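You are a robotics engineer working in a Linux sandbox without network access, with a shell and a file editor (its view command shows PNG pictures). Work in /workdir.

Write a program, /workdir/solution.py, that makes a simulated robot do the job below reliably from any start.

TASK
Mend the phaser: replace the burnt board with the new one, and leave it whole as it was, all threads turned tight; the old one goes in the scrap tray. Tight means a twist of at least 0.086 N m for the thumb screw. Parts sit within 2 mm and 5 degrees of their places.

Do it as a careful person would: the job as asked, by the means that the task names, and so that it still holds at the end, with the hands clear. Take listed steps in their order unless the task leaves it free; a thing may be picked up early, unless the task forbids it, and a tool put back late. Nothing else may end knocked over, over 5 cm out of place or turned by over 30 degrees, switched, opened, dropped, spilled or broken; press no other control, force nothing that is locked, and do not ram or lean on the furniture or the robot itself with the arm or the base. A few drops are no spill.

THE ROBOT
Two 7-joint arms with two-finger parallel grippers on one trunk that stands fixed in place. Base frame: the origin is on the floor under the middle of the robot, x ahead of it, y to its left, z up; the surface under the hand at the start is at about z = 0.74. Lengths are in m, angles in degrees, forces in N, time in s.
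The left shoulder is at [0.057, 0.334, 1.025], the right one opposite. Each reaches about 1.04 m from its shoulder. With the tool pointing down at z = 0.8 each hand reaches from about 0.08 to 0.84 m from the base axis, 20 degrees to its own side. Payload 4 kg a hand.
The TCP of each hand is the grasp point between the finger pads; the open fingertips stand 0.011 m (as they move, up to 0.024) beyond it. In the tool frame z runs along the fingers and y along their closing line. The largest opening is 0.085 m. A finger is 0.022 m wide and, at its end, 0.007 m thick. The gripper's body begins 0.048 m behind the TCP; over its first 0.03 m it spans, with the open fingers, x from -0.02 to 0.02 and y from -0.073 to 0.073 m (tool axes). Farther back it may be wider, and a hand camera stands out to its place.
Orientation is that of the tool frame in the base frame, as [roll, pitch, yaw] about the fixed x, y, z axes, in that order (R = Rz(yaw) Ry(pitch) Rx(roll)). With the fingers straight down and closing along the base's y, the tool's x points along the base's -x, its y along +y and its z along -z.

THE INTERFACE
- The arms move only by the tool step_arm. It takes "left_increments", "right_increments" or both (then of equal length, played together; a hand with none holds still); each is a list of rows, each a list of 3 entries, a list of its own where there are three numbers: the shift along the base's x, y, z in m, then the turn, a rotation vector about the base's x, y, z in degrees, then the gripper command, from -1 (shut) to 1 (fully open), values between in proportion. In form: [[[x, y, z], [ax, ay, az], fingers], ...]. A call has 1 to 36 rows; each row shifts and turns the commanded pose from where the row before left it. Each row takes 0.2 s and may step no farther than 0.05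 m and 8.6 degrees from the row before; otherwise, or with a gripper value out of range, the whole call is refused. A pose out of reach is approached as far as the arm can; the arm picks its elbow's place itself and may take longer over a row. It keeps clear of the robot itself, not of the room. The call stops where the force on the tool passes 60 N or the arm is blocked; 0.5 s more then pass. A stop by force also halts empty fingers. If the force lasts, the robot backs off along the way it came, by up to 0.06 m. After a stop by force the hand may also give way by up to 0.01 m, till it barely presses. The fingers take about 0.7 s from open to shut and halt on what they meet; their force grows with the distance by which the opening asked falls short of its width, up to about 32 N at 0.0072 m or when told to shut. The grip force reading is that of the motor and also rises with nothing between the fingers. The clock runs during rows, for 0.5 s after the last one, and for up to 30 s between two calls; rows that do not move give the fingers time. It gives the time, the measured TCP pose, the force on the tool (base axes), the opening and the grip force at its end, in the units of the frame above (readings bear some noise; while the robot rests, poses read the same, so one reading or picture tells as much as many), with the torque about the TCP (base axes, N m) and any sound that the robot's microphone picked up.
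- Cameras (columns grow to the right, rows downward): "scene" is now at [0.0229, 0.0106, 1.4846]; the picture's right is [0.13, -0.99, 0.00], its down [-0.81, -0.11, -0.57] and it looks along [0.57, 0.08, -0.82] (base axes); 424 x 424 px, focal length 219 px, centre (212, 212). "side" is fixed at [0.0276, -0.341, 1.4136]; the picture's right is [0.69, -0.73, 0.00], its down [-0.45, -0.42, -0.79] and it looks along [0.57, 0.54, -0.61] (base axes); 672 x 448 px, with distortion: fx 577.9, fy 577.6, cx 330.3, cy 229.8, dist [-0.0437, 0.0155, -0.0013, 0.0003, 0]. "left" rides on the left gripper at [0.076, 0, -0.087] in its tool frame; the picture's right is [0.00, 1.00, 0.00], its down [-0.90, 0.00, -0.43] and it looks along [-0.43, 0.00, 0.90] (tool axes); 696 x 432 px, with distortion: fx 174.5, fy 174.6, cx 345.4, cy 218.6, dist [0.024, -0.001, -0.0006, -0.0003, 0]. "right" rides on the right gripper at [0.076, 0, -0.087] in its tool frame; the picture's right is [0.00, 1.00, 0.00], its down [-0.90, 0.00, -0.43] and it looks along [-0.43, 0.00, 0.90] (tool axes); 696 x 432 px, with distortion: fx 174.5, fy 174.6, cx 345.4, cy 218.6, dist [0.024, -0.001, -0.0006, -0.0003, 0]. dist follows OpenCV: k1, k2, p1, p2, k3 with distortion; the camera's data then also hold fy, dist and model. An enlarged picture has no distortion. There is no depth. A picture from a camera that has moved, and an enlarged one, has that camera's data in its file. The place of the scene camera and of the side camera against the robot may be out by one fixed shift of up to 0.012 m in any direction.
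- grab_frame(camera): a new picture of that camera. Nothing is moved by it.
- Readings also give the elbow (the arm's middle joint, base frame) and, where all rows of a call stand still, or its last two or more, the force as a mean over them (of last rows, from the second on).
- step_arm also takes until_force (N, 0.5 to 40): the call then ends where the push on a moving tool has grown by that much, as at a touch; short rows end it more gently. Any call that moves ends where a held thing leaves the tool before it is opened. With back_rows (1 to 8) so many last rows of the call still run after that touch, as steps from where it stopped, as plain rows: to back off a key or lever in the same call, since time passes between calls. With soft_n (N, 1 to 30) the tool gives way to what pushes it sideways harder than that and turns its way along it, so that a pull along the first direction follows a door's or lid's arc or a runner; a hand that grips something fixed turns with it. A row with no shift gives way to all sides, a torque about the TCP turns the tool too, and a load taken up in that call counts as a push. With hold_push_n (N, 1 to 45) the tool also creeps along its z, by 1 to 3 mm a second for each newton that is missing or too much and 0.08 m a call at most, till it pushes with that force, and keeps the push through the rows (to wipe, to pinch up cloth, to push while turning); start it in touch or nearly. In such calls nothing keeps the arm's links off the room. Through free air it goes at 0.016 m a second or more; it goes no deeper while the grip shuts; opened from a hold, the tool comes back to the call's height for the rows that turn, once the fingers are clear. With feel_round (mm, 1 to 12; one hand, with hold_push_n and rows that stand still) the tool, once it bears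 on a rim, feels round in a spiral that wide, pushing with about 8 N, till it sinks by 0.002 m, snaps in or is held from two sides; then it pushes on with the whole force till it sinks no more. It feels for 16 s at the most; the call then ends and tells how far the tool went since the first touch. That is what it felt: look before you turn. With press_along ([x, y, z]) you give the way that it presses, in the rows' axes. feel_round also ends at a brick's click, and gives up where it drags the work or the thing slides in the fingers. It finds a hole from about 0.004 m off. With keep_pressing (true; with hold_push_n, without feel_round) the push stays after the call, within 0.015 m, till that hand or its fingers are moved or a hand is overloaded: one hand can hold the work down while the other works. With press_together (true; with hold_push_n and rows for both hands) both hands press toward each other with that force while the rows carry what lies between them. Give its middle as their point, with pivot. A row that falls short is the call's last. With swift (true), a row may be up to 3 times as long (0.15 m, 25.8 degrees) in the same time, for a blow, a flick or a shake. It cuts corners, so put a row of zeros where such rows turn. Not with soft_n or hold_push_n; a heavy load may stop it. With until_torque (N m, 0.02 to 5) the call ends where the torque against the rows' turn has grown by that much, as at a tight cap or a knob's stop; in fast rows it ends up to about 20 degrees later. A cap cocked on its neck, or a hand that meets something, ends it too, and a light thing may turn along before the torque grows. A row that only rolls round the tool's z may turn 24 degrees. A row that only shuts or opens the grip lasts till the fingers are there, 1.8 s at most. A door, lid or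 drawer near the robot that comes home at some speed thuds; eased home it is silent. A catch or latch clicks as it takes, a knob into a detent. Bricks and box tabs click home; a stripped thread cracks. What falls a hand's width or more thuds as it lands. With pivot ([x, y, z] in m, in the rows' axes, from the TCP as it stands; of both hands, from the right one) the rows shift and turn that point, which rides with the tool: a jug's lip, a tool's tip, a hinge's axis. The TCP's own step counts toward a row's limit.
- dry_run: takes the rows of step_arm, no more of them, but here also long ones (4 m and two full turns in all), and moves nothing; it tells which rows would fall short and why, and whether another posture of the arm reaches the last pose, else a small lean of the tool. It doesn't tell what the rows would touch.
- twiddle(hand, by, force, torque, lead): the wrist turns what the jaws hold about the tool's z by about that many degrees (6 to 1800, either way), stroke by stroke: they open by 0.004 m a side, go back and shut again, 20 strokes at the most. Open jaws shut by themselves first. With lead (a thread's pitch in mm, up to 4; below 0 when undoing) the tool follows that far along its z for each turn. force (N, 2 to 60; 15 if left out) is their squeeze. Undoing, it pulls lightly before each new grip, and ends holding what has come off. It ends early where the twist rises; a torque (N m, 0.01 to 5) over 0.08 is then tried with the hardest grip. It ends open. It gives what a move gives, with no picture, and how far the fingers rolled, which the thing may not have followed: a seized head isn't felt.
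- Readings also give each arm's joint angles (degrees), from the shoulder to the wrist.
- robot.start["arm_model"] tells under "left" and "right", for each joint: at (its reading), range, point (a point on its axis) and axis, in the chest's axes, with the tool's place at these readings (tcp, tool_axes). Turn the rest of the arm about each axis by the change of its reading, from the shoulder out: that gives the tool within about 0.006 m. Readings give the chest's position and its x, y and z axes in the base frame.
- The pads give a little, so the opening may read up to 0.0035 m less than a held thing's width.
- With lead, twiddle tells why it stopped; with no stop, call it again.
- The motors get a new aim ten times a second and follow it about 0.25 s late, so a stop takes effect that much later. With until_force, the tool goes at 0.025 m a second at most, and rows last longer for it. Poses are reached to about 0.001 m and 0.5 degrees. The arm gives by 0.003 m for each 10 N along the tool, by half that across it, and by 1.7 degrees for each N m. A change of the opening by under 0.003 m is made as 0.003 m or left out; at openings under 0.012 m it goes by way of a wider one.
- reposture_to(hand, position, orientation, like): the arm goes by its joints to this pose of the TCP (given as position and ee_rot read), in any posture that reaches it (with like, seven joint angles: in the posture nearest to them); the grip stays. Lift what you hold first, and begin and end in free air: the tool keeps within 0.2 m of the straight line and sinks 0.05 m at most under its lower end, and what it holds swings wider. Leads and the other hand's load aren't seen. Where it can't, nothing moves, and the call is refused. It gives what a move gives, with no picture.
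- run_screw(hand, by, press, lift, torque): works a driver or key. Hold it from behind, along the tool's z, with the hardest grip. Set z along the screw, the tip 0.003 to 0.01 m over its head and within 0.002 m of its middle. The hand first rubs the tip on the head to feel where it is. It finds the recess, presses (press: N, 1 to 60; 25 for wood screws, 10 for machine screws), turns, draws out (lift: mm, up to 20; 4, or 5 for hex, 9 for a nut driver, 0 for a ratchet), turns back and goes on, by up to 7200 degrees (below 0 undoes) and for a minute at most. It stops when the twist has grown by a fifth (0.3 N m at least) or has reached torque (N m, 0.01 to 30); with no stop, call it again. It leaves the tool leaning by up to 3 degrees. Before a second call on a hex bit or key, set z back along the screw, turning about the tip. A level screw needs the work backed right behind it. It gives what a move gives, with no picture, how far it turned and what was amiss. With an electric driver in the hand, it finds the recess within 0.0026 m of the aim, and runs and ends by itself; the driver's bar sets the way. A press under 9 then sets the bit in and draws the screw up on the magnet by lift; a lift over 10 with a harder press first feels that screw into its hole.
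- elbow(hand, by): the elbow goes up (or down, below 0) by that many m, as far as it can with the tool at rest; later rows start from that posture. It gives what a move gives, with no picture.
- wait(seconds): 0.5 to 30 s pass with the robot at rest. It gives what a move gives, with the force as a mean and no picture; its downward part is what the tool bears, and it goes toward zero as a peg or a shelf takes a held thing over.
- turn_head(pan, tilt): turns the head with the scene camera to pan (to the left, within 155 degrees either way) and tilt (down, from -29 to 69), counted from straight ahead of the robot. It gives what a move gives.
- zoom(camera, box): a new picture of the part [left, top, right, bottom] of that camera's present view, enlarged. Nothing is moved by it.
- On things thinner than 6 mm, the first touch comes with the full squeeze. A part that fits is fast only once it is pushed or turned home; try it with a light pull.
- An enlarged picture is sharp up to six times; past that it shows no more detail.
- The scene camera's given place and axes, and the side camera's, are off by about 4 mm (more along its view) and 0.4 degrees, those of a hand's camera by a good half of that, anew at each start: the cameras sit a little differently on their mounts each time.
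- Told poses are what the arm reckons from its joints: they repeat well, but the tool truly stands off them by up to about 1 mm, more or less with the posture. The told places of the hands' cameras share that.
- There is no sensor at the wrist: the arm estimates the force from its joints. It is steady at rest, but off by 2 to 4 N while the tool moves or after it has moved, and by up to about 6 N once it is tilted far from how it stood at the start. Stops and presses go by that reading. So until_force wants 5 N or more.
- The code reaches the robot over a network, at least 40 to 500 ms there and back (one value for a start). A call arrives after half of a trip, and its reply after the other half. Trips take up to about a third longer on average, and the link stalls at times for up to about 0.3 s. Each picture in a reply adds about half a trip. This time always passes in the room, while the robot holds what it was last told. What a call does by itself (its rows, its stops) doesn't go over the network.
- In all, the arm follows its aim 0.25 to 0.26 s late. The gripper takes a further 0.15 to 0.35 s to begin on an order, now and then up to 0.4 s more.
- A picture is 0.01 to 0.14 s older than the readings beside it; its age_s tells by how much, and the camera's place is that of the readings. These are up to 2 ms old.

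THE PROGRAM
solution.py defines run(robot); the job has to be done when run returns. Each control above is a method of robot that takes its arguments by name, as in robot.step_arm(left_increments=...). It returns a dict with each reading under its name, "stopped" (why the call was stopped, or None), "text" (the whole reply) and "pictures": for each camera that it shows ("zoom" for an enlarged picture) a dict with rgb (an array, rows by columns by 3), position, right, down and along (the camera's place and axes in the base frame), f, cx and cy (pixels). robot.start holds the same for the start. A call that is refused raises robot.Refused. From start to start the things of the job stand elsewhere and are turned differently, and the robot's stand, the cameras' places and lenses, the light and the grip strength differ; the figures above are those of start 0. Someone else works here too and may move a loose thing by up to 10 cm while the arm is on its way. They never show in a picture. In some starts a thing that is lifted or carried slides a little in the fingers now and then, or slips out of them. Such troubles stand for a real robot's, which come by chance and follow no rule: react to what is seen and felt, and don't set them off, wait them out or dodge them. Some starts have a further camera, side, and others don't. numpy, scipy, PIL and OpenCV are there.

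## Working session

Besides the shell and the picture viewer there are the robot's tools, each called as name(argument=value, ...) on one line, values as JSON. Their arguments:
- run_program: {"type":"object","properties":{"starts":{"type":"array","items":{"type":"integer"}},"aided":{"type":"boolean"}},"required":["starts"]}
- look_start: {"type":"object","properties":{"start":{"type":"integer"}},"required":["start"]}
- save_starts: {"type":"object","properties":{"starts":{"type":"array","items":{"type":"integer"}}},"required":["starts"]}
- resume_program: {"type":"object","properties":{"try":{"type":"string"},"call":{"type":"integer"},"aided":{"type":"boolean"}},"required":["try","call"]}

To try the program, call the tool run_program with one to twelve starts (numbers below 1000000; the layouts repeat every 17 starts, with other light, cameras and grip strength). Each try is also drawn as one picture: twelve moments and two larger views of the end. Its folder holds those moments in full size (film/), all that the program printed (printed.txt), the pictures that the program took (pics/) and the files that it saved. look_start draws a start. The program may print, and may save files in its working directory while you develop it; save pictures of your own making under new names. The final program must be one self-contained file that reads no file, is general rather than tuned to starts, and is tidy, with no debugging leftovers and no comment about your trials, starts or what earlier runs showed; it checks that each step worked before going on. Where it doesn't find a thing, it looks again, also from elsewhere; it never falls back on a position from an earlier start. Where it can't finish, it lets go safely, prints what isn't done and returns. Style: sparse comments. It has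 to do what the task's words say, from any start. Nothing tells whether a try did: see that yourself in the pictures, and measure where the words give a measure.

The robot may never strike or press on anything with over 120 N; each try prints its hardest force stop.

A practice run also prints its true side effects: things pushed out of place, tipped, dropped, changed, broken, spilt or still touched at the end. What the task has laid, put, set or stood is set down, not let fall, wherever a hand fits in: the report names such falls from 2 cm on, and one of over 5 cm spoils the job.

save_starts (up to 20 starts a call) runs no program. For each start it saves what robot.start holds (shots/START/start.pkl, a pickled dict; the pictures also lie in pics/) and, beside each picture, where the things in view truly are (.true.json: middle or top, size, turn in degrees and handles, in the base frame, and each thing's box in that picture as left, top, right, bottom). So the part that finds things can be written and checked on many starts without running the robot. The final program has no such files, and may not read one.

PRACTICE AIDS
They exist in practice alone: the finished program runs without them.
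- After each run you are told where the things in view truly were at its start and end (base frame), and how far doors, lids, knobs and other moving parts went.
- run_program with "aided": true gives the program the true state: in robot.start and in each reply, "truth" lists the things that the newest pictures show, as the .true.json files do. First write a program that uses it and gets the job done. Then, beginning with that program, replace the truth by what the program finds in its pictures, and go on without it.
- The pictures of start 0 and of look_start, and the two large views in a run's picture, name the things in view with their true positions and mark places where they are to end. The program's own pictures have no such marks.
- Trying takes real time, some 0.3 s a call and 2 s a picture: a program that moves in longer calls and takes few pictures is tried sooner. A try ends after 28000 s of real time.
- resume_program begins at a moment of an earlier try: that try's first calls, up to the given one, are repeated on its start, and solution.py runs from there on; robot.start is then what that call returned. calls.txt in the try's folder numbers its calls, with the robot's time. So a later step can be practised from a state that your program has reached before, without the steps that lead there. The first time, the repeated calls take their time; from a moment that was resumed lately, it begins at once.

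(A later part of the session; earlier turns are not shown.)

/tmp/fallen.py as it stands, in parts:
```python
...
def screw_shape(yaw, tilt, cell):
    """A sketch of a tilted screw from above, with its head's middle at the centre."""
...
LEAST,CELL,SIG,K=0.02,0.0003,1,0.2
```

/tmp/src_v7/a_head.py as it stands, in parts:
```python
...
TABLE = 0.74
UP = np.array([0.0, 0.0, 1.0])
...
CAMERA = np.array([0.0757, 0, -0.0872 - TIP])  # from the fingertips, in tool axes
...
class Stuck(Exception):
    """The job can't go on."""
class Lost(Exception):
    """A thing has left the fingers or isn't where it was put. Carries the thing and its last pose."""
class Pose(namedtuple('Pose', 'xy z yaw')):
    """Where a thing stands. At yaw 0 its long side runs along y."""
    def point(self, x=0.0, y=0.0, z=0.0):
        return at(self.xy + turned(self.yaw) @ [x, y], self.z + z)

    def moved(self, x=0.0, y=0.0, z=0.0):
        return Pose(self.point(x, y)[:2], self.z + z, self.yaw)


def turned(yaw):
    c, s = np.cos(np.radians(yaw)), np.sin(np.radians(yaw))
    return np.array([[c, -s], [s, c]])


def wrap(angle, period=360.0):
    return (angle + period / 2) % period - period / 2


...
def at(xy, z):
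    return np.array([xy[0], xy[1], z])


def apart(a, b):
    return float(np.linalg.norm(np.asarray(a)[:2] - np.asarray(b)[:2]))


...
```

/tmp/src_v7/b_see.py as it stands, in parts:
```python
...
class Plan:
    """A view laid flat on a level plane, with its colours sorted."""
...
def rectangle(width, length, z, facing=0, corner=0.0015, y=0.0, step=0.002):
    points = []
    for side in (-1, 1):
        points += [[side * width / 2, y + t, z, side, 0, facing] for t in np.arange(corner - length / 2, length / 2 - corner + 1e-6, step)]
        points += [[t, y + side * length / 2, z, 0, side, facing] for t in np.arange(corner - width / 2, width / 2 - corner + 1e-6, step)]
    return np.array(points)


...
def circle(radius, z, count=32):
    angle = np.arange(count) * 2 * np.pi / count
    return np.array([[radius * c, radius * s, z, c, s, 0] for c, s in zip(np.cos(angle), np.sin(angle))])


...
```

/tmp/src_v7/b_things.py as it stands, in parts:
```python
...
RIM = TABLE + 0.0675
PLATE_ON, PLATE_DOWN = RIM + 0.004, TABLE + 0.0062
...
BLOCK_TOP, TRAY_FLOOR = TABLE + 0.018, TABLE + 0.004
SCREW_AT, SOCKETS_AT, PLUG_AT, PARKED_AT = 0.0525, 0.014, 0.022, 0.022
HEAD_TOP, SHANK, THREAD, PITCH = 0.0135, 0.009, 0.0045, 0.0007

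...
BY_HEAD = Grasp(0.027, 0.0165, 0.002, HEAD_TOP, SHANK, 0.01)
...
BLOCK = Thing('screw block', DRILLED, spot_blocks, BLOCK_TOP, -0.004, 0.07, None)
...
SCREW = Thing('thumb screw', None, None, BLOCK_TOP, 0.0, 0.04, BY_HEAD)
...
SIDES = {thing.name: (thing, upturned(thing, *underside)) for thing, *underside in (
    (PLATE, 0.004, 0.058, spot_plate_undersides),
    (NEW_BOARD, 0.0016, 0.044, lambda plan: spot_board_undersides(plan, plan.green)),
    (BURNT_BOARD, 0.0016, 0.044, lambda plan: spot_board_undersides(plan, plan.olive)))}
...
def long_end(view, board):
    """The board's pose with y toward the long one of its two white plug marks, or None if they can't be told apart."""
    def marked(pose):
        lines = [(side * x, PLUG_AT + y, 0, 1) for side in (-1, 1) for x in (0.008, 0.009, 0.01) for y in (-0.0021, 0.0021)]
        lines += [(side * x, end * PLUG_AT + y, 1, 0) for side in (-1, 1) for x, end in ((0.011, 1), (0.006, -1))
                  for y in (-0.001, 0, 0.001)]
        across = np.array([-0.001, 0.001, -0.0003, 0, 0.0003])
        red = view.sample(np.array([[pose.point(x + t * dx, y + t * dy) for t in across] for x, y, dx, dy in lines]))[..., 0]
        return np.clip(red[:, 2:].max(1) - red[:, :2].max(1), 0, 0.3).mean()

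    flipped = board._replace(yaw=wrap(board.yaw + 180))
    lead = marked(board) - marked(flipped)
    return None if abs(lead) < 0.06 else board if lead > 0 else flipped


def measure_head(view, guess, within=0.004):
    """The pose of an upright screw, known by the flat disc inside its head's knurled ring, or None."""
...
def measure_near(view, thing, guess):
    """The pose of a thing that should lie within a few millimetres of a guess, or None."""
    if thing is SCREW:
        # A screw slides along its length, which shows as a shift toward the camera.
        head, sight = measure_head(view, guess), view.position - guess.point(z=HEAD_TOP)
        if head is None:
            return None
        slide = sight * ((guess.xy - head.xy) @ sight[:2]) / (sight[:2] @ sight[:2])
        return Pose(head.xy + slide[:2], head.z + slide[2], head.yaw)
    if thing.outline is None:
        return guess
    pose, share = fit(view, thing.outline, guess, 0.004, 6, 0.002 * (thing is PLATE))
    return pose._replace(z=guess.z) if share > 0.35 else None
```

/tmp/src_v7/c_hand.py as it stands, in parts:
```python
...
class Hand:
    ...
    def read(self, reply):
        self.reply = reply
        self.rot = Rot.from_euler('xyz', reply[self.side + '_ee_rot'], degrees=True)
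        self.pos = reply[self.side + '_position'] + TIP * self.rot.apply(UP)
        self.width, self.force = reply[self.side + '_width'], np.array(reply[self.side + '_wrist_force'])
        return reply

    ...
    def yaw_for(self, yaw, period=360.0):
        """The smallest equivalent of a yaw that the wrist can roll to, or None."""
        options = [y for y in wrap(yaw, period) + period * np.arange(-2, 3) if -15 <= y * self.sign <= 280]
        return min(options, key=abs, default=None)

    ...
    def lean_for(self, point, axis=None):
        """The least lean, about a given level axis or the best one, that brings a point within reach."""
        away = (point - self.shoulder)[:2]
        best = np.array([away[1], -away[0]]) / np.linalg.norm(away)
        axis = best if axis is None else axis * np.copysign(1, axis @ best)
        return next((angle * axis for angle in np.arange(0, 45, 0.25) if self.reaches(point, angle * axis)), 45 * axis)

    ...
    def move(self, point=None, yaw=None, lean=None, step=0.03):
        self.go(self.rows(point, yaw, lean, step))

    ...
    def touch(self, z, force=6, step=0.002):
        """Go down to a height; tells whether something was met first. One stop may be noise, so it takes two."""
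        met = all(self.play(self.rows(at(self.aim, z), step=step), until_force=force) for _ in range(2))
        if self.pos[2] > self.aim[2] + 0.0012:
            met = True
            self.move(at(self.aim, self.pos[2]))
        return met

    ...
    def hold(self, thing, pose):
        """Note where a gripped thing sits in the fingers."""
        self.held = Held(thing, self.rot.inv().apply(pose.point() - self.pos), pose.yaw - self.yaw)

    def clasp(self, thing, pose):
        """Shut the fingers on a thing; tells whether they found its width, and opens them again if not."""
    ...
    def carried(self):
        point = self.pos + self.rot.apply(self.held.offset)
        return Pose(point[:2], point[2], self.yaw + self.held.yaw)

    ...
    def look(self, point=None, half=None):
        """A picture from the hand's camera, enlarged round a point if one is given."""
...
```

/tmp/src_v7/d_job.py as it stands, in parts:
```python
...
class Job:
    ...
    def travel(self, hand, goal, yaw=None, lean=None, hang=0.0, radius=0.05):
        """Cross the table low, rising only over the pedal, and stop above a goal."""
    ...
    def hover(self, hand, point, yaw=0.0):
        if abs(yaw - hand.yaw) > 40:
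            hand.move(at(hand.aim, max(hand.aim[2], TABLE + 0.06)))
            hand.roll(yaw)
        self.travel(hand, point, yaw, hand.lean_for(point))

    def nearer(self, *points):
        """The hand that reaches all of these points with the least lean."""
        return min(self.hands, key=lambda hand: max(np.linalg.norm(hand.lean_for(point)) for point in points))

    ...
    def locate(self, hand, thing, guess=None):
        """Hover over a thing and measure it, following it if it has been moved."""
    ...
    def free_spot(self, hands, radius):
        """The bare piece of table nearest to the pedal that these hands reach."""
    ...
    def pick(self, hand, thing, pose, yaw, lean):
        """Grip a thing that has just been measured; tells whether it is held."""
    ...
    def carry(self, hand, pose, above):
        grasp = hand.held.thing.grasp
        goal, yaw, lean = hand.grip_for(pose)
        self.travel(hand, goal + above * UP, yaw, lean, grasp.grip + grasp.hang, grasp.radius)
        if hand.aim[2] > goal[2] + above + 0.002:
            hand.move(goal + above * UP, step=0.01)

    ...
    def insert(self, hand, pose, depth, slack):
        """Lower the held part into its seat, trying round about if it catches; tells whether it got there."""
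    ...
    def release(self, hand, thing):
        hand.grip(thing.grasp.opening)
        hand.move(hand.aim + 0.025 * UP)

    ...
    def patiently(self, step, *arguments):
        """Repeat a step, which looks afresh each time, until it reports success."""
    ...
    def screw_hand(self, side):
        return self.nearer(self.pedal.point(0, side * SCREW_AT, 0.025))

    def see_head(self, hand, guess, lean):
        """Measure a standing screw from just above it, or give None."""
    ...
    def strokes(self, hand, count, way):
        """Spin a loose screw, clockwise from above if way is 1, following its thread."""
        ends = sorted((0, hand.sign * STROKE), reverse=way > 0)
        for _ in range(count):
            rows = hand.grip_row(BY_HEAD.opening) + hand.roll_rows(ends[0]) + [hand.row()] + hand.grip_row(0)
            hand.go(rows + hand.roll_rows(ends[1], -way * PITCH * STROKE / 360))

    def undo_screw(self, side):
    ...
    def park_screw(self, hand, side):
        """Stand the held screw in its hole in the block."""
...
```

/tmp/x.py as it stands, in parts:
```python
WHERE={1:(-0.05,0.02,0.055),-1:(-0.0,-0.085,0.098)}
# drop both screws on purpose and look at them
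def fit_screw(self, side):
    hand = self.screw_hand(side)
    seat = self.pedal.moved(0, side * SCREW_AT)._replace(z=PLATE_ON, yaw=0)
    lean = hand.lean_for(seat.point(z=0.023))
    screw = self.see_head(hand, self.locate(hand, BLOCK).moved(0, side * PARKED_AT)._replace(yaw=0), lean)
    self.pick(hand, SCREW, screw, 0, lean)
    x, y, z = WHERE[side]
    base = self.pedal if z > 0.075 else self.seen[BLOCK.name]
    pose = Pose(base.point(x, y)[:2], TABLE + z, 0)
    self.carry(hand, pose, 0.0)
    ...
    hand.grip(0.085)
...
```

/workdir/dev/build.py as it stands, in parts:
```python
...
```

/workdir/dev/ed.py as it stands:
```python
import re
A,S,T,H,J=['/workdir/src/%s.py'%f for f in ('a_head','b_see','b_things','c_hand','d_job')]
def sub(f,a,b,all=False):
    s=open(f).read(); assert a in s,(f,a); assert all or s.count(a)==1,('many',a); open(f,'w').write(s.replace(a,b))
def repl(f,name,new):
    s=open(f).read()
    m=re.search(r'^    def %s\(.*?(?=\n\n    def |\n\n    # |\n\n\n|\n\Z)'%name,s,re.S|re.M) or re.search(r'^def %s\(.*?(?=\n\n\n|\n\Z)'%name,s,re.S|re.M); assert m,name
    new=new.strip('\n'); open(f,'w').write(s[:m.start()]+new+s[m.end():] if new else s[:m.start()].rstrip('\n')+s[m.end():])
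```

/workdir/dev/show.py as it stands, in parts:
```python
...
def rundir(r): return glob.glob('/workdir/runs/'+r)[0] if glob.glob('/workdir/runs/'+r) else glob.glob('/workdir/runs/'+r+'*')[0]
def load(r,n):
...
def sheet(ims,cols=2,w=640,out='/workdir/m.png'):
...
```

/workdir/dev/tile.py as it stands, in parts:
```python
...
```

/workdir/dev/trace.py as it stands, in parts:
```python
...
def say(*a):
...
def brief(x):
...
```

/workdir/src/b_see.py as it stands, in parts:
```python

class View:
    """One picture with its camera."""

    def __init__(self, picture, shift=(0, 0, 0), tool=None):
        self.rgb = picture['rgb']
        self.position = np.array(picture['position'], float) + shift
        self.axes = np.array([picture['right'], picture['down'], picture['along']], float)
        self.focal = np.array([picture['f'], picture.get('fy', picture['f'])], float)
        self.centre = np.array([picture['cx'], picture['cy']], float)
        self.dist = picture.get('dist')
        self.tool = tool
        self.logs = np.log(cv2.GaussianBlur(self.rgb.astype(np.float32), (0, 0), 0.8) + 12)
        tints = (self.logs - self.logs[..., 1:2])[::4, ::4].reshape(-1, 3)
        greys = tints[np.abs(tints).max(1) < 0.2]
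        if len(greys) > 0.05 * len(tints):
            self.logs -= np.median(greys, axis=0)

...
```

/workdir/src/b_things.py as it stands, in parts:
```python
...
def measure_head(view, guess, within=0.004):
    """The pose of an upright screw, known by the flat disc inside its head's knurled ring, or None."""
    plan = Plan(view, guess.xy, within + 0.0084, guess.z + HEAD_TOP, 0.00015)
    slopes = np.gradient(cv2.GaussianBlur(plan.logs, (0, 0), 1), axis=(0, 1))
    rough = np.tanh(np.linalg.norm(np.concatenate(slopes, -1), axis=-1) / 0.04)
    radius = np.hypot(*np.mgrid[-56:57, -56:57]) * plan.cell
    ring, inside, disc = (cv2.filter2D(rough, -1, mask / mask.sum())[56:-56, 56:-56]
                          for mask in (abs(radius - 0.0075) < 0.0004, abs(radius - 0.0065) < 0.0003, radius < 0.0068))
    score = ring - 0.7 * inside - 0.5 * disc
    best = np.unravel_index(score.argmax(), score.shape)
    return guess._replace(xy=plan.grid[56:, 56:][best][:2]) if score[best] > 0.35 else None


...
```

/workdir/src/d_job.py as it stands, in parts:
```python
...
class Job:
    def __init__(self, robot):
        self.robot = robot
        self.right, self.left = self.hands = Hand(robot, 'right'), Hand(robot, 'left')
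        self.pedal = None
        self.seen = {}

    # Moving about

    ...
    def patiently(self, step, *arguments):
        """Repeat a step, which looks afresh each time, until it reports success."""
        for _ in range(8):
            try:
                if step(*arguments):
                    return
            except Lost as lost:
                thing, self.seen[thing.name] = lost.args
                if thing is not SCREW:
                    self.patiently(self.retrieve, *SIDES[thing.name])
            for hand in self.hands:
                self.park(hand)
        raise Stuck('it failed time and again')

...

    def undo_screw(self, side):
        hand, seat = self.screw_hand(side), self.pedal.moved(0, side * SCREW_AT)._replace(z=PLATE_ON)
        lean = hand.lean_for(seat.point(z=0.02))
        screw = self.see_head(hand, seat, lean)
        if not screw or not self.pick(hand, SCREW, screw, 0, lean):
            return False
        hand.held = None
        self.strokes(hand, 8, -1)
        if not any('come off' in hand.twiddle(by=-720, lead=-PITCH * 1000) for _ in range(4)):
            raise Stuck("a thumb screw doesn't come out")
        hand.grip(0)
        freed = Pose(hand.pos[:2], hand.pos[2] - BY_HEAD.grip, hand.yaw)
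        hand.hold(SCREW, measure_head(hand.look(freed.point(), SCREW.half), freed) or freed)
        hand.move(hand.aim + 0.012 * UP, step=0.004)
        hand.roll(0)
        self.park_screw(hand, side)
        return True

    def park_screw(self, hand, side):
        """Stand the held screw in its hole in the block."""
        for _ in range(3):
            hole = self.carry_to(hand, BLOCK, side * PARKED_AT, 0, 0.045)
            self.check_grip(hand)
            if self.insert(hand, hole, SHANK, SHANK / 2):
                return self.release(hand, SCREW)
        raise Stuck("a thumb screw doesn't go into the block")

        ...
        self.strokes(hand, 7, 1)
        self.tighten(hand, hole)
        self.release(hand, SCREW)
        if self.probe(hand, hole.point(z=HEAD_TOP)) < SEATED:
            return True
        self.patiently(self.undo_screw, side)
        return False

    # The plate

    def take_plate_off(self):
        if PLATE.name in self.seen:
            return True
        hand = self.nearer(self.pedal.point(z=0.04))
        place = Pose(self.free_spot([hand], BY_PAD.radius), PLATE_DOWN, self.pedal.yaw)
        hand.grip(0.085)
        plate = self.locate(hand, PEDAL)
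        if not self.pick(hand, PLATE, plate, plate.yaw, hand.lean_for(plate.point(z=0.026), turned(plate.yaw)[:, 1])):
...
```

View /workdir/m.png

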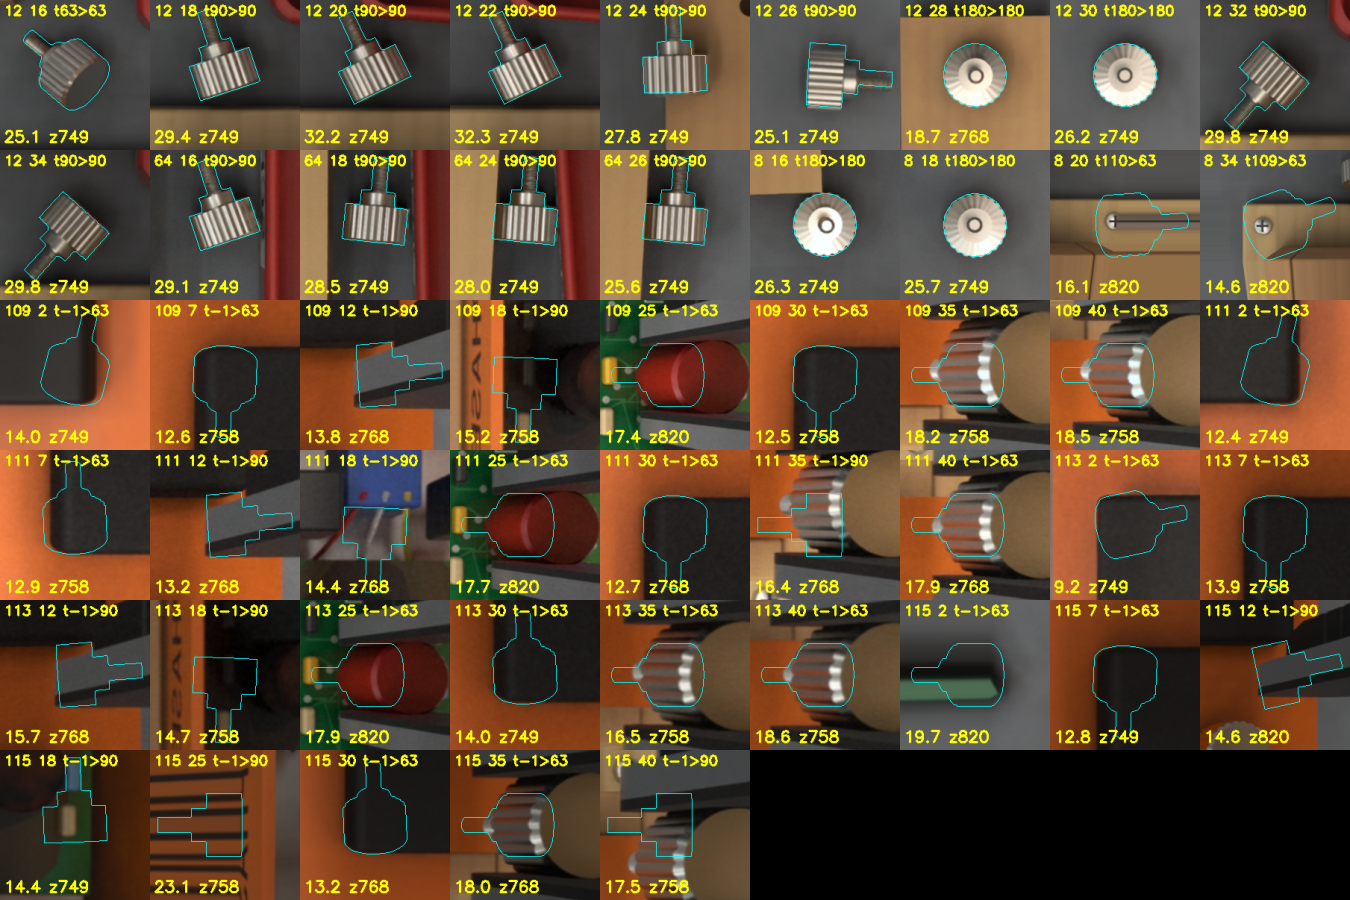

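```bash
cd /workdir && cat > /tmp/s4.py <<'EOF'
import sys,time; sys.path.insert(0,'/workdir/dev')
from show import *
exec(open('/tmp/fallen.py').read())
D=pickle.load(open('/workdir/dev/fallen.pkl','rb'))
L=[(r,n+1,c[:2],t) for r,ref,n,c,t in D if (r[9:],n) not in [('64',k) for k in (19,21,27,29,31,33)]+[('8',k) for k in (21,23,25,27,29,31)]]
V=[(load(r,n)[0],xy,t,0) for r,n,xy,t in L]
N=[]
for r in ('073_start109','073_start115'):
    P=pickle.load(open(rundir(r)+'/pics.pkl','rb'))
    for n in [i for i,p in enumerate(P) if p['tool'] and p['fits'] and p['tool'][2]>0.024][:40:3]:
        p=P[n]; a=np.array(p['along']); N.append((load(r,n)[0],(p['position']+a*(0.78-p['position'][2])/a[2])[:2],-1,0))
def run(LEAST,SIG,HP,SUR,CELL=0.0003):
    def g(im,hp):
        b=cv2.GaussianBlur(im,(0,0),SIG)
        if hp: b=b-cv2.GaussianBlur(im,(0,0),hp)
        d,a=np.gradient(b); return np.dstack([a*a-d*d,2*a*d])/(a*a+d*d+LEAST**2)[...,None]
    shapes={}
    for st in [(0,180),*product(range(0,360,10),(63,90,110))]:
        s=g(screw_shape(*st,CELL),0)
        if SUR: s=s-cv2.GaussianBlur(s,(0,0),SUR)
        shapes[st]=s/np.linalg.norm(s)
    T,F=[],[]
    for v,xy,t,_ in V+N:
        bt=bf=0
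        for z in (TABLE+0.009,TABLE+0.02,BLOCK_TOP+0.013,PLATE_ON+0.009):
            plan=Plan(v,xy,0.055,z,CELL); seen=g(plan.light,HP)*plan.seen[...,None]
            M=np.max([cv2.matchTemplate(seen,s,cv2.TM_CCORR) for s in shapes.values()],axis=0); h=len(s)//2
            d=np.linalg.norm(plan.grid[h:-h,h:-h,:2]-xy,axis=-1)
            if t>0: bt=max(bt,M[d<0.012].max()); bf=max(bf,M[d>0.025].max())
            else: bf=max(bf,M.max())
        if t>0: T.append(bt)
        F.append(bf)
    print((LEAST,SIG,HP,SUR),'true',np.sort(T)[:7].round(1),'med %.1f'%np.median(T),'false',np.sort(F)[-6:].round(1),flush=True)
for a in eval(sys.argv[1]): run(*a)
EOF
time python /tmp/s4.py "[(0.02,1,0,0),(0.01,1,0,12),(0.01,1,3,0),(0.01,1,3,12),(0.005,1,2,0)]"
```

```text
(0.02, 1, 0, 0) true [16.5 17.3 18.9 24.7 25.2 25.7 25.9] med 27.1 false [15.7 15.8 16.3 16.7 17.8 18.2]
(0.01, 1, 0, 12) true [15.1 16.4 17.2 19.1 19.5 20.2 21.2] med 21.9 false [13.3 13.4 13.5 13.5 14.  14.3]
(0.01, 1, 3, 0) true [19.9 21.8 22.5 24.7 25.  25.2 26.6] med 27.6 false [16.  16.6 16.9 18.3 18.9 19.7]
(0.01, 1, 3, 12) true [16.7 17.6 18.1 19.  19.1 19.2 19.5] med 20.6 false [11.3 11.5 11.6 12.  12.1 12.9]
(0.005, 1, 2, 0) true [18.8 22.  22.1 22.3 24.8 26.3 27.7] med 29.5 false [16.1 17.  17.4 17.6 19.4 19.6]
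real	6m40.097s
user	6m39.518s
sys	0m1.192s
```

```bash
cd /workdir && cat > /tmp/e1.py <<'EOF'
import sys; sys.path.insert(0,'/workdir/dev')
from ed import *
sub(T,"HEAD_TOP, SHANK, THREAD, PITCH = 0.0135, 0.009, 0.0045, 0.0007","HEAD_TOP, HEAD_MIDDLE, SHANK, THREAD, PITCH = 0.0135, 0.009, 0.009, 0.0045, 0.0007")
open(T,'a').write('''

def grain(image):
    """The directions of an image's fine edges, as doubled angles so that light and dark may change places."""
    down, across = np.gradient(cv2.GaussianBlur(image, (0, 0), 1) - cv2.GaussianBlur(image, (0, 0), 3))
    return np.dstack([across ** 2 - down ** 2, 2 * across * down]) / (across ** 2 + down ** 2 + 0.0001)[..., None]


def screw_grain(yaw, tilt, cell):
    """The grain of a sketch of a tilted screw from above, with its head's middle at the centre."""
    sketch, rot = np.zeros((int(0.04 / cell) | 1,) * 2, np.float32), Rot.from_euler('yz', [tilt, yaw], degrees=True)
    shank, collar, knurl, top = (0.002, -SHANK, 0), (0.0045, 0, 0.004), (0.0084, 0.004, HEAD_TOP), (0.0074, HEAD_TOP)
    for shade, part in enumerate((shank, collar, knurl, top) if tilt < 90 else (knurl, collar, shank), 1):
        rings = np.array([rot.apply(circle(part[0], z - HEAD_MIDDLE, 24)[:, :3]) for z in part[1:]])
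        pixels = np.round(rings[..., :2] / cell + len(sketch) // 2).astype(np.int32)
        cv2.fillConvexPoly(sketch, cv2.convexHull(np.vstack(pixels)), 0.1 * shade)
        if part is knurl:
            cv2.polylines(sketch, pixels.transpose(1, 0, 2)[7:18].copy(), False, 0)
    sketch = grain(sketch) - cv2.GaussianBlur(grain(sketch), (0, 0), 12)
    return sketch / np.linalg.norm(sketch)


def measure_fallen(view, xy, cell=0.0003):
    """The middle of a fallen screw's head, with x from its tip to its head, and the screw's tilt; or None."""
    sketches = {state: screw_grain(*state, cell) for state in [(0, 180), *product(range(0, 360, 8), (63, 90, 110))]}
    found = []
    for z in (TABLE + 0.009, TABLE + 0.02, BLOCK_TOP + 0.013, PLATE_ON + 0.009):
        plan = Plan(view, xy, 0.06, z, cell)
        seen = grain(plan.light) * plan.seen[..., None]
        for (yaw, tilt), sketch in sketches.items():
            _, score, _, corner = cv2.minMaxLoc(cv2.matchTemplate(seen, sketch, cv2.TM_CCORR))
            found.append((score, Pose(plan.origin + (np.array(corner) + len(sketch) // 2) * cell, z, yaw), tilt))
    score, screw, tilt = max(found, key=lambda match: match[0])
    return (screw, tilt) if score > 15 else None


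def clear_grip(view, screw, tilt):
    """Where the fingers get round a fallen screw with the least in their way, across its head if they can."""
    plan, grips = Plan(view, screw.xy, 0.04, screw.z, 0.001), []
    for turn, shift in product(range(-90, 90, 10), (0, -0.007, 0.007)):
        lengthwise = abs(np.sin(np.radians(turn)) * np.sin(np.radians(tilt)))
        grip = screw.moved(-0.0065 * lengthwise)._replace(yaw=screw.yaw + turn).moved(shift)
        x, y = np.abs((plan.grid[..., :2] - grip.xy) @ turned(grip.yaw)).transpose(2, 0, 1)
        blocked = (plan.wood | plan.red | plan.orange)[(x < 0.013) & (y > 0.014) & (y < 0.026)].mean()
        grips.append((blocked + 0.02 * lengthwise + abs(shift), grip))
    return min(grips, key=lambda option: option[0])[1]
''')
sub(J,"""        self.seen = {}
""","""        self.seen = {}
        self.parked = set()
""")
sub(J,"""                if thing is not SCREW:
                    self.patiently(self.retrieve, *SIDES[thing.name])
""","""                if thing is SCREW:
                    self.patiently(self.retrieve_screw, *arguments)
                else:
                    self.patiently(self.retrieve, *SIDES[thing.name])
""")
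sub(J,"""    def undo_screw(self, side):
        hand, seat = self.screw_hand(side), self.pedal.moved(0, side * SCREW_AT)._replace(z=PLATE_ON)
""","""    def undo_screw(self, side, loose=False):
        if side in self.parked:
            return True
        hand, seat = self.screw_hand(side), self.pedal.moved(0, side * SCREW_AT)._replace(z=PLATE_ON + loose * THREAD)
""")
sub(J,"self.strokes(hand, 8, -1)","self.strokes(hand, 0 if loose else 8, -1)")
sub(J,"""                return self.release(hand, SCREW)
""","""                self.parked.add(side)
                return self.release(hand, SCREW)
""")
sub(J,"""            return None
        self.carry(hand, seat, 0.03)
""","""            return None
        self.parked.remove(side)
        self.carry(hand, seat, 0.03)
""")
sub(J,"""    # The plate
""",'''    def retrieve_screw(self, side):
        """Bring a screw that has slipped out of the fingers to the block, unless it has fallen into its hole there."""
        hand, hole = self.screw_hand(side), self.seen[BLOCK.name].moved(0, side * PARKED_AT)
        if self.see_head(hand, hole, hand.lean_for(hole.point(z=0.04))):
            self.parked.add(side)
        if self.undo_screw(side, loose=True):
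            return True
        hand = self.nearer(at(self.seen[SCREW.name].xy, RIM))
        place = Pose(self.free_spot([hand], 0.08), TABLE + 0.009, 90 * hand.sign)
        for _ in range(8):
            view, screw, tilt = self.see_fallen(hand)
            if tilt > 90 or apart(screw.xy, place.xy) > 0.03 or abs(wrap(screw.yaw - place.yaw)) > 25:
                self.lay_screw(hand, clear_grip(view, screw, tilt), screw, tilt, place)
            elif self.raise_screw(hand, screw._replace(z=place.z), tilt):
                self.park_screw(hand, side)
                return True
        raise Stuck("a dropped thumb screw can't be picked up")

    def see_fallen(self, hand):
        """Look straight down all round where a screw was last seen; gives the view, the screw's pose and its tilt."""
        for offset in sorted(product(0.07 * np.arange(-2, 3), repeat=2), key=np.linalg.norm):
            xy = self.seen[SCREW.name].xy + offset
            if xy[0] < self.pedal.xy[0] + 0.1:
                self.hover(hand, at(xy + [0, hand.sign * CAMERA[0]], RIM + 0.03), 90 * hand.sign)
                view = hand.look(at(xy, TABLE), 0.1)
                found = measure_fallen(view, xy)
                if found:
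                    self.seen[SCREW.name] = found[0]
                    return view, *found
        raise Stuck("a dropped thumb screw can't be found")

    def lay_screw(self, hand, grip, screw, tilt, place):
        """Move a fallen screw to a free place, and tip it on its side there if it stands on its head."""
        hand.grip(0.03)
        self.hover(hand, at(grip.xy, RIM + 0.03), hand.yaw_for(grip.yaw, 180))
        hand.move(grip.point(z=0.025))
        hand.touch(TABLE)
        hand.move(hand.aim + 0.0015 * UP)
        hand.grip(0)
        if 0.014 < hand.width < 0.026:
            hand.hold(SCREW, Pose(screw.xy, hand.pos[2] + 0.007, hand.yaw if tilt == 180 else screw.yaw))
            self.carry(hand, place, 0.02)
            hand.move(lean=(-65 * hand.sign * (tilt == 180), 0))
            hand.touch(TABLE)
            self.seen[SCREW.name] = place
        hand.grip(0.03)
        hand.move(hand.aim + 0.03 * UP)

    def raise_screw(self, hand, screw, tilt):
        """Grip a lying screw aslant and swing it upright; tells whether it is held."""
        hand.grip(BY_HEAD.opening)
        self.travel(hand, screw.point(-0.004, 0, 0.025), hand.yaw_for(screw.yaw), (tilt - 30) * turned(screw.yaw)[:, 1])
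        hand.touch(TABLE)
        hand.move(hand.aim + 0.001 * UP)
        collar = screw.moved(-HEAD_MIDDLE * np.sin(np.radians(tilt)), 0, -HEAD_MIDDLE * np.cos(np.radians(tilt)))
        held = hand.clasp(SCREW, collar)
        hand.move(hand.aim + 0.04 * UP)
        hand.move(yaw=0, lean=(0, -30))
        return held

    # The plate
''')
EOF
python /tmp/e1.py; cat > /tmp/s5.py <<'EOF'
import sys,time; sys.path.insert(0,'/workdir/dev')
from show import *
src=open('/workdir/src/b_things.py').read().replace("return (screw, tilt) if score > 15 else None","return score,screw,tilt"); exec(src)
D=pickle.load(open('/workdir/dev/fallen.pkl','rb')); ims=[]
L=[(r,n+1,c[:2],t) for r,ref,n,c,t in D if (r[9:],n) not in [('64',k) for k in (19,21,27,29,31,33)]+[('8',k) for k in (21,23,25,27,29,31)]]
for r in ('073_start109','073_start115'):
    P=pickle.load(open(rundir(r)+'/pics.pkl','rb'))
    for n in [i for i,p in enumerate(P) if p['tool'] and p['fits'] and p['tool'][2]>0.024][:40:4]:
        p=P[n]; a=np.array(p['along']); L.append((r,n,(p['position']+a*(0.78-p['position'][2])/a[2])[:2],-1))
for r,n,xy,t in L:
    v,p=load(r,n); t0=time.time(); s,pose,tilt=measure_fallen(v,xy); dt=time.time()-t0
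    P=Plan(v,pose.xy,0.03,pose.z,0.0003); im=np.clip(np.exp(P.logs)-12,0,255).astype(np.uint8).copy()
    px=lambda q: np.round((q[:2]-P.origin)/P.cell).astype(np.int32)
    cv2.line(im,px(pose.point()),px(pose.point(-0.018)),(0,255,255),1)
    g=clear_grip(v,pose,tilt)
    for k in (-1,1): cv2.polylines(im,[np.array([px(g.point(a,k*b)) for a,b in ((-.011,.015),(.011,.015),(.011,.023),(-.011,.023))])],True,(0,255,0),1)
    cv2.putText(im,'%s %d t%d>%d'%(r[9:],n,t,tilt),(5,20),0,0.6,(255,255,0),2); cv2.putText(im,'%.1f z%.0f'%(s,pose.z*1000),(5,190),0,0.7,(255,255,0),2); ims.append(im)
print(dt); sheet(ims,9,150)
EOF
python /tmp/s5.py
```

```text
3.641369104385376
```

View /workdir/m.png

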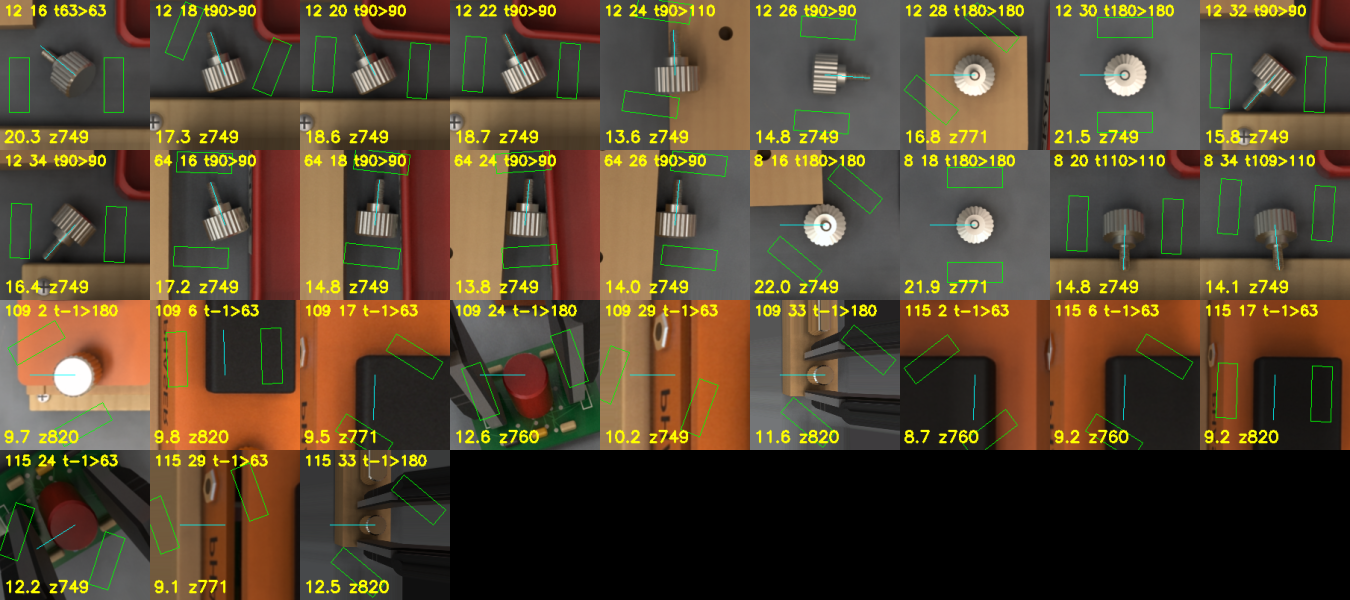

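```bash
cd /workdir && cat > /tmp/e2.py <<'EOF'
import sys; sys.path.insert(0,'/workdir/dev')
from ed import *
sub(T,'''    """The directions of an image's fine edges, as doubled angles so that light and dark may change places."""
    down, across = np.gradient(cv2.GaussianBlur(image, (0, 0), 1) - cv2.GaussianBlur(image, (0, 0), 3))
''','''    """The directions of an image's edges, as doubled angles so that light and dark may change places."""
    down, across = np.gradient(blurred(image, 1))
''')
sub(T,"cv2.GaussianBlur(grain(sketch), (0, 0), 12)","blurred(grain(sketch), 12)")
sub(T,"0.1 * shade","0.2 * shade")
sub(T,"grain(plan.light) *","grain(plan.light - blurred(plan.light, 2.8)) *")
sub(T,"cv2.GaussianBlur(plan.logs, (0, 0), 1)","blurred(plan.logs, 1)")
sub(S,"cv2.GaussianBlur(self.rgb.astype(np.float32), (0, 0), 0.8)","blurred(self.rgb.astype(np.float32), 0.8)")
sub(S,"""class View:
""","""def blurred(image, sigma):
    return cv2.GaussianBlur(image, (0, 0), sigma)


class View:
""")
EOF
python /tmp/e2.py; sed -i 's/^print(dt); sheet/print(dt); sheet/; s/^    P=Plan(v,pose.xy,0.03/    print("%d>%d %.1f"%(t,tilt,s),end="; ")\n    P=Plan(v,pose.xy,0.03/' /tmp/s5.py; python /tmp/s5.py
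cat > dev/x_sdrop.py <<'EOF'
# deliberate screw drops: each time a screw is picked from the block, it is dropped somewhere along its way
import random
_start = Job.start_screw
def start_screw(self, hand, side):
    if not SDROPS: return _start(self, hand, side)
    t, dx = SDROPS.pop(0)
    seat = self.pedal.moved(0, side * SCREW_AT)._replace(z=PLATE_ON, yaw=0); lean = hand.lean_for(seat.point(z=0.023))
    hole = self.locate(hand, BLOCK).moved(0, side * PARKED_AT)._replace(yaw=0)
    screw = self.see_head(hand, hole, lean)
    if not screw or not self.pick(hand, SCREW, screw, 0, lean): return None
    self.parked.remove(side)
    xy = hole.xy * (1 - t) + seat.xy * t + [dx, 0]
    self.carry(hand, Pose(xy, PLATE_ON + 0.025 if t > 0.3 else BLOCK_TOP + 0.04, 0), 0.0)
    lost = Lost(SCREW, hand.carried()); say('DROP', t, dx)
    hand.grip(0.03); hand.move(hand.aim + 0.01 * UP); hand.grip(0)
    raise lost
Job.start_screw = start_screw
def steps(job):
    S = _steps2(job)
    def test(side):
        if not SDROPS: return True
        job.start_screw(job.screw_hand(side), side)
    return S[:2] + [('t', 2, 't', test, -1)]
_steps2 = Job.steps; Job.steps = steps
_mf = measure_fallen
def measure_fallen(view, xy):
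    r = _mf(view, xy); say('fallen', brief(view), brief(r))
    if r: PICS[view.n]['fits'].append((np.vstack([circle(0.0084, 0), rectangle(0.001, 0.004, 0, corner=0) + [-0.016, 0, 0, 0, 0, 0]]), tuple(r[0]), tuple(r[0]), 1))
    return r
EOF
(echo "SDROPS=[(0.1,-0.05),(0.5,0),(0.1,0.003),(0.8,0),(0.65,0.0)]"; cat dev/x_sdrop.py) > /tmp/x.py; python dev/build.py extra /tmp/x.py
```

```text
63>63 20.5; 90>90 20.8; 90>90 22.1; 90>90 22.2; 90>90 15.5; 90>90 17.5; 180>180 17.5; 180>180 19.1; 90>90 18.5; 90>90 18.9; 90>90 19.6; 90>90 17.2; 90>90 17.1; 90>90 17.1; 180>180 20.4; 180>180 19.8; 110>110 15.6; 109>110 15.9; -1>63 8.8; -1>63 8.9; -1>63 8.4; -1>63 12.7; -1>63 9.7; -1>180 11.3; -1>63 8.0; -1>90 8.3; -1>90 8.8; -1>63 12.4; -1>90 9.7; -1>180 11.6; 3.4772377014160156
```

run_program(starts=[8,12], aided=true)

```text
start 8: the program ran to its end; ended at 371 s after 164 calls; force stops 0; side effects: none; picture: runs/076_start8/film.png
truly, at the start (base frame, m): back plate middle [0.55, -0.11, 0.813], turned -90.0 degrees; new board middle [0.425, -0.056, 0.752], turned 94.0 degrees; thumb screw middle [0.55, -0.057, 0.813], turned -90.0 degrees; thumb screw middle [0.55, -0.162, 0.813], turned -90.0 degrees; scrap top [0.612, -0.293, 0.744], turned -90.0 degrees; screw block middle [0.505, -0.28, 0.749], turned -90.0 degrees; pole piece middle [0.532, -0.396, 0.759], turned -90.0 degrees; pole piece middle [0.568, -0.396, 0.759], turned -90.0 degrees; pole piece middle [0.532, -0.428, 0.759], turned -90.0 degrees; phaser pedal middle [0.55, -0.11, 0.783], turned -90.0 degrees; pole piece middle [0.568, -0.428, 0.759], turned -90.0 degrees; scrap tray middle [0.612, -0.293, 0.751], turned -90.0 degrees; pole piece middle [0.532, -0.46, 0.759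], turned -90.0 degrees; pole block middle [0.55, -0.444, 0.748], turned -90.0 degrees; pole piece middle [0.568, -0.46, 0.759], turned -90.0 degrees; pole piece middle [0.532, -0.492, 0.759], turned -90.0 degrees
truly, at the end (base frame, m): back plate middle [0.55, -0.11, 0.813], turned -90.0 degrees; new board middle [0.425, -0.056, 0.752], turned 94.0 degrees; thumb screw middle [0.55, -0.058, 0.813], turned -90.0 degrees; thumb screw middle [0.46, -0.288, 0.752], turned 90.0 degrees; scrap top [0.612, -0.293, 0.744], turned -90.0 degrees; ukulele neck middle [0.41, 0.498, 0.767], turned -90.0 degrees; bush nut middle [0.495, 0.349, 0.752], turned -39.0 degrees; bush nut middle [0.495, 0.391, 0.752], turned -56.0 degrees; neck stand middle [0.41, 0.482, 0.748], turned -90.0 degrees; bush nut middle [0.495, 0.433, 0.752], turned -73.0 degrees; bone top nut middle [0.515, 0.301, 0.753], turned 0.0 degrees; pole piece middle [0.532, -0.396, 0.759], turned -90.0 degrees; bush washer middle [0.533, 0.349, 0.757], turned -90.0 degrees; bush washer middle [0.533, 0.391, 0.757], turned -90.0 degrees; screw block middle [0.505, -0.28, 0.749], turned -90.0 degrees; fittings board middle [0.515, 0.385, 0.748], turned -90.0 degrees
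Stopped: a dropped thumb screw can't be found. Not done: t.
ran through at 371 s

start 12: the program ran to its end; ended at 385 s after 163 calls; force stops 0; side effects: none; picture: runs/076_start12/film.png
truly, at the start (base frame, m): back plate middle [0.6, -0.06, 0.813], turned -90.0 degrees; new board middle [0.681, 0.182, 0.752], turned 56.0 degrees; thumb screw middle [0.6, -0.007, 0.813], turned -90.0 degrees; thumb screw middle [0.6, -0.112, 0.813], turned -90.0 degrees; scrap top [0.662, -0.243, 0.744], turned -90.0 degrees; screw block middle [0.555, -0.23, 0.749], turned -90.0 degrees; pole piece middle [0.582, -0.346, 0.759], turned -90.0 degrees; pole piece middle [0.582, -0.378, 0.759], turned -90.0 degrees; pole piece middle [0.618, -0.346, 0.759], turned -90.0 degrees; pole piece middle [0.582, -0.41, 0.759], turned -90.0 degrees; pole piece middle [0.618, -0.378, 0.759], turned -90.0 degrees; pole block middle [0.6, -0.394, 0.748], turned -90.0 degrees; phaser pedal middle [0.6, -0.06, 0.783], turned -90.0 degrees; bone top nut middle [0.565, 0.351, 0.753], turned 0.0 degrees; pole piece middle [0.582, -0.442, 0.759], turned -90.0 degrees; pole piece middle [0.618, -0.41, 0.759], turned -90.0 degrees
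truly, at the end (base frame, m): back plate middle [0.6, -0.06, 0.813], turned -90.0 degrees; new board middle [0.681, 0.182, 0.752], turned 56.0 degrees; thumb screw middle [0.599, -0.008, 0.813], turned -90.0 degrees; thumb screw middle [0.51, -0.238, 0.752], turned 88.0 degrees; scrap top [0.662, -0.243, 0.744], turned -90.0 degrees; ukulele neck middle [0.46, 0.548, 0.767], turned -90.0 degrees; bush nut middle [0.545, 0.399, 0.752], turned -39.0 degrees; bush nut middle [0.545, 0.441, 0.752], turned -56.0 degrees; bone top nut middle [0.565, 0.351, 0.753], turned 0.0 degrees; neck stand middle [0.46, 0.532, 0.748], turned -90.0 degrees; pole piece middle [0.582, -0.346, 0.759], turned -90.0 degrees; pole piece middle [0.582, -0.378, 0.759], turned -90.0 degrees; pole piece middle [0.582, -0.41, 0.759], turned -90.0 degrees; bush washer middle [0.583, 0.399, 0.757], turned -90.0 degrees; bush nut middle [0.545, 0.483, 0.752], turned -73.0 degrees; pole piece middle [0.582, -0.442, 0.759], turned -90.0 degrees
Stopped: a dropped thumb screw can't be found. Not done: t.
ran through at 385 s
```

```bash
cd /workdir && sed -n '/DROP/,$p' runs/076_start8/log.txt | cut -c1-210 | head -50
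```

```text
  196 #86  DROP 0.1 -0.05
  200 #89  retrieve_screw  -1
  200 #89   see_head  R <505.1 -301.8 758.0 y0.2> [0.0000 -0.0000]
  202 #92       T v15 back 550 -110 813 y0 t0; new 425 -56 752 y184 t0; thumb 550 -58 813 y0 t0; thumb 460 -288 752 y180 t0; screw 505 -280 749 y0 t0; phaser 550 -110 783 y0 t0
  202 #92    head v15 None from <505.1 -301.8 758.0 y0.2>
  203 #94       T v16 back 550 -110 813 y0 t0; new 425 -56 752 y184 t0; thumb 550 -58 813 y0 t0; thumb 460 -288 752 y180 t0; screw 505 -280 749 y0 t0; phaser 550 -110 783 y0 t0
  203 #94    head v16 None from <505.1 -301.8 758.0 y0.2>
  204 #96       T v17 back 550 -110 813 y0 t0; new 425 -56 752 y184 t0; thumb 550 -58 813 y0 t0; thumb 460 -288 752 y180 t0; screw 505 -280 749 y0 t0; phaser 550 -110 783 y0 t0
  204 #96    head v17 None from <505.1 -301.8 758.0 y0.2>
  204 #96   undo_screw  -1
  204 #96    see_head  R <549.7 -162.2 816.0 y0.1> [0.0000 -0.0000]
  207 #99        T v18 back 550 -110 813 y0 t0; new 425 -56 752 y184 t0; thumb 550 -58 813 y0 t0; thumb 460 -288 752 y180 t0; phaser 550 -110 783 y0 t0; screw 505 -280 749 y0 t0
  207 #99     head v18 None from <549.7 -162.2 816.0 y0.1>
  208 #101        T v19 back 550 -110 813 y0 t0; new 425 -56 752 y184 t0; thumb 550 -58 813 y0 t0; thumb 460 -288 752 y180 t0; phaser 550 -110 783 y0 t0; screw 505 -280 749 y0 t0
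  208 #101     head v19 None from <549.7 -162.2 816.0 y0.1>
  210 #103        T v20 back 550 -110 813 y0 t0; new 425 -56 752 y184 t0; thumb 550 -58 813 y0 t0; thumb 460 -288 752 y180 t0; phaser 550 -110 783 y0 t0; screw 505 -280 749 y0 t0
  210 #103     head v20 None from <549.7 -162.2 816.0 y0.1>
  210 #103   -> False
  210 #103   free_spot  (R) 0.08
  213 #104    home r [-82, 9, -85, 104, 10, 76, 175]
  214 #107       T v21 back 550 -110 813 y0 t0; new 425 -56 752 y184 t0; thumb 550 -58 813 y0 t0; thumb 460 -288 752 y180 t0; screw 505 -280 749 y0 t0
  214 #107   -> [0.3876 -0.1957]
  214 #107   see_fallen  R
  219 #111       T v22 back 550 -110 813 y0 t0; new 425 -56 752 y184 t0; thumb 550 -58 813 y0 t0; thumb 460 -288 752 y180 t0; screw 505 -280 749 y0 t0
  219 #111    fallen v22 None
  224 #113       T v23 back 550 -110 813 y0 t0; new 425 -56 752 y184 t0; thumb 550 -58 813 y0 t0; thumb 460 -288 752 y180 t0; screw 505 -280 749 y0 t0
  224 #113    fallen v23 None
  230 #115       T v24 back 550 -110 813 y0 t0; new 425 -56 752 y184 t0; thumb 550 -58 813 y0 t0; thumb 460 -288 752 y180 t0; screw 505 -280 749 y0 t0
  230 #115    fallen v24 None
  235 #117       T v25 back 550 -110 813 y0 t0; new 425 -56 752 y184 t0; thumb 550 -58 813 y0 t0; thumb 460 -288 752 y180 t0; screw 505 -280 749 y0 t0; phaser 550 -110 783 y0 t0
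  235 #117    fallen v25 None
  241 #119       T v26 back 550 -110 813 y0 t0; new 425 -56 752 y184 t0; thumb 550 -58 813 y0 t0; thumb 460 -288 752 y180 t0; screw 505 -280 749 y0 t0
  241 #119    fallen v26 None
  246 #121       T v27 back 550 -110 813 y0 t0; new 425 -56 752 y184 t0; thumb 550 -58 813 y0 t0; thumb 460 -288 752 y180 t0; screw 505 -280 749 y0 t0
  246 #121    fallen v27 None
  252 #123       T v28 back 550 -110 813 y0 t0; new 425 -56 752 y184 t0; thumb 550 -58 813 y0 t0; thumb 460 -288 752 y180 t0; screw 505 -280 749 y0 t0; phaser 550 -110 783 y0 t0
  252 #123    fallen v28 None
  258 #125       T v29 back 550 -110 813 y0 t0; new 425 -56 752 y184 t0; thumb 550 -58 813 y0 t0; thumb 460 -288 752 y180 t0
  258 #125    fallen v29 None
  263 #127       T v30 back 550 -110 813 y0 t0; new 425 -56 752 y184 t0; thumb 550 -58 813 y0 t0; thumb 460 -288 752 y180 t0; screw 505 -280 749 y0 t0; phaser 550 -110 783 y0 t0
  263 #127    fallen v30 None
  269 #129       T v31 back 550 -110 813 y0 t0; new 425 -56 752 y184 t0; thumb 550 -58 813 y0 t0; thumb 460 -288 752 y180 t0; screw 505 -280 749 y0 t0
  269 #129    fallen v31 None
  275 #131       T v32 back 550 -110 813 y0 t0; new 425 -56 752 y184 t0; thumb 550 -58 813 y0 t0; thumb 460 -288 752 y180 t0
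  275 #131    fallen v32 None
  281 #133       T v33 back 550 -110 813 y0 t0; new 425 -56 752 y184 t0; thumb 550 -58 813 y0 t0; thumb 460 -288 752 y180 t0; screw 505 -280 749 y0 t0; phaser 550 -110 783 y0 t0
  281 #133    fallen v33 None
  287 #135       T v34 back 550 -110 813 y0 t0; new 425 -56 752 y184 t0; thumb 550 -58 813 y0 t0; thumb 460 -288 752 y180 t0
  287 #135    fallen v34 None
  293 #137       T v35 back 550 -110 813 y0 t0; new 425 -56 752 y184 t0; thumb 550 -58 813 y0 t0; thumb 460 -288 752 y180 t0; screw 505 -280 749 y0 t0
```

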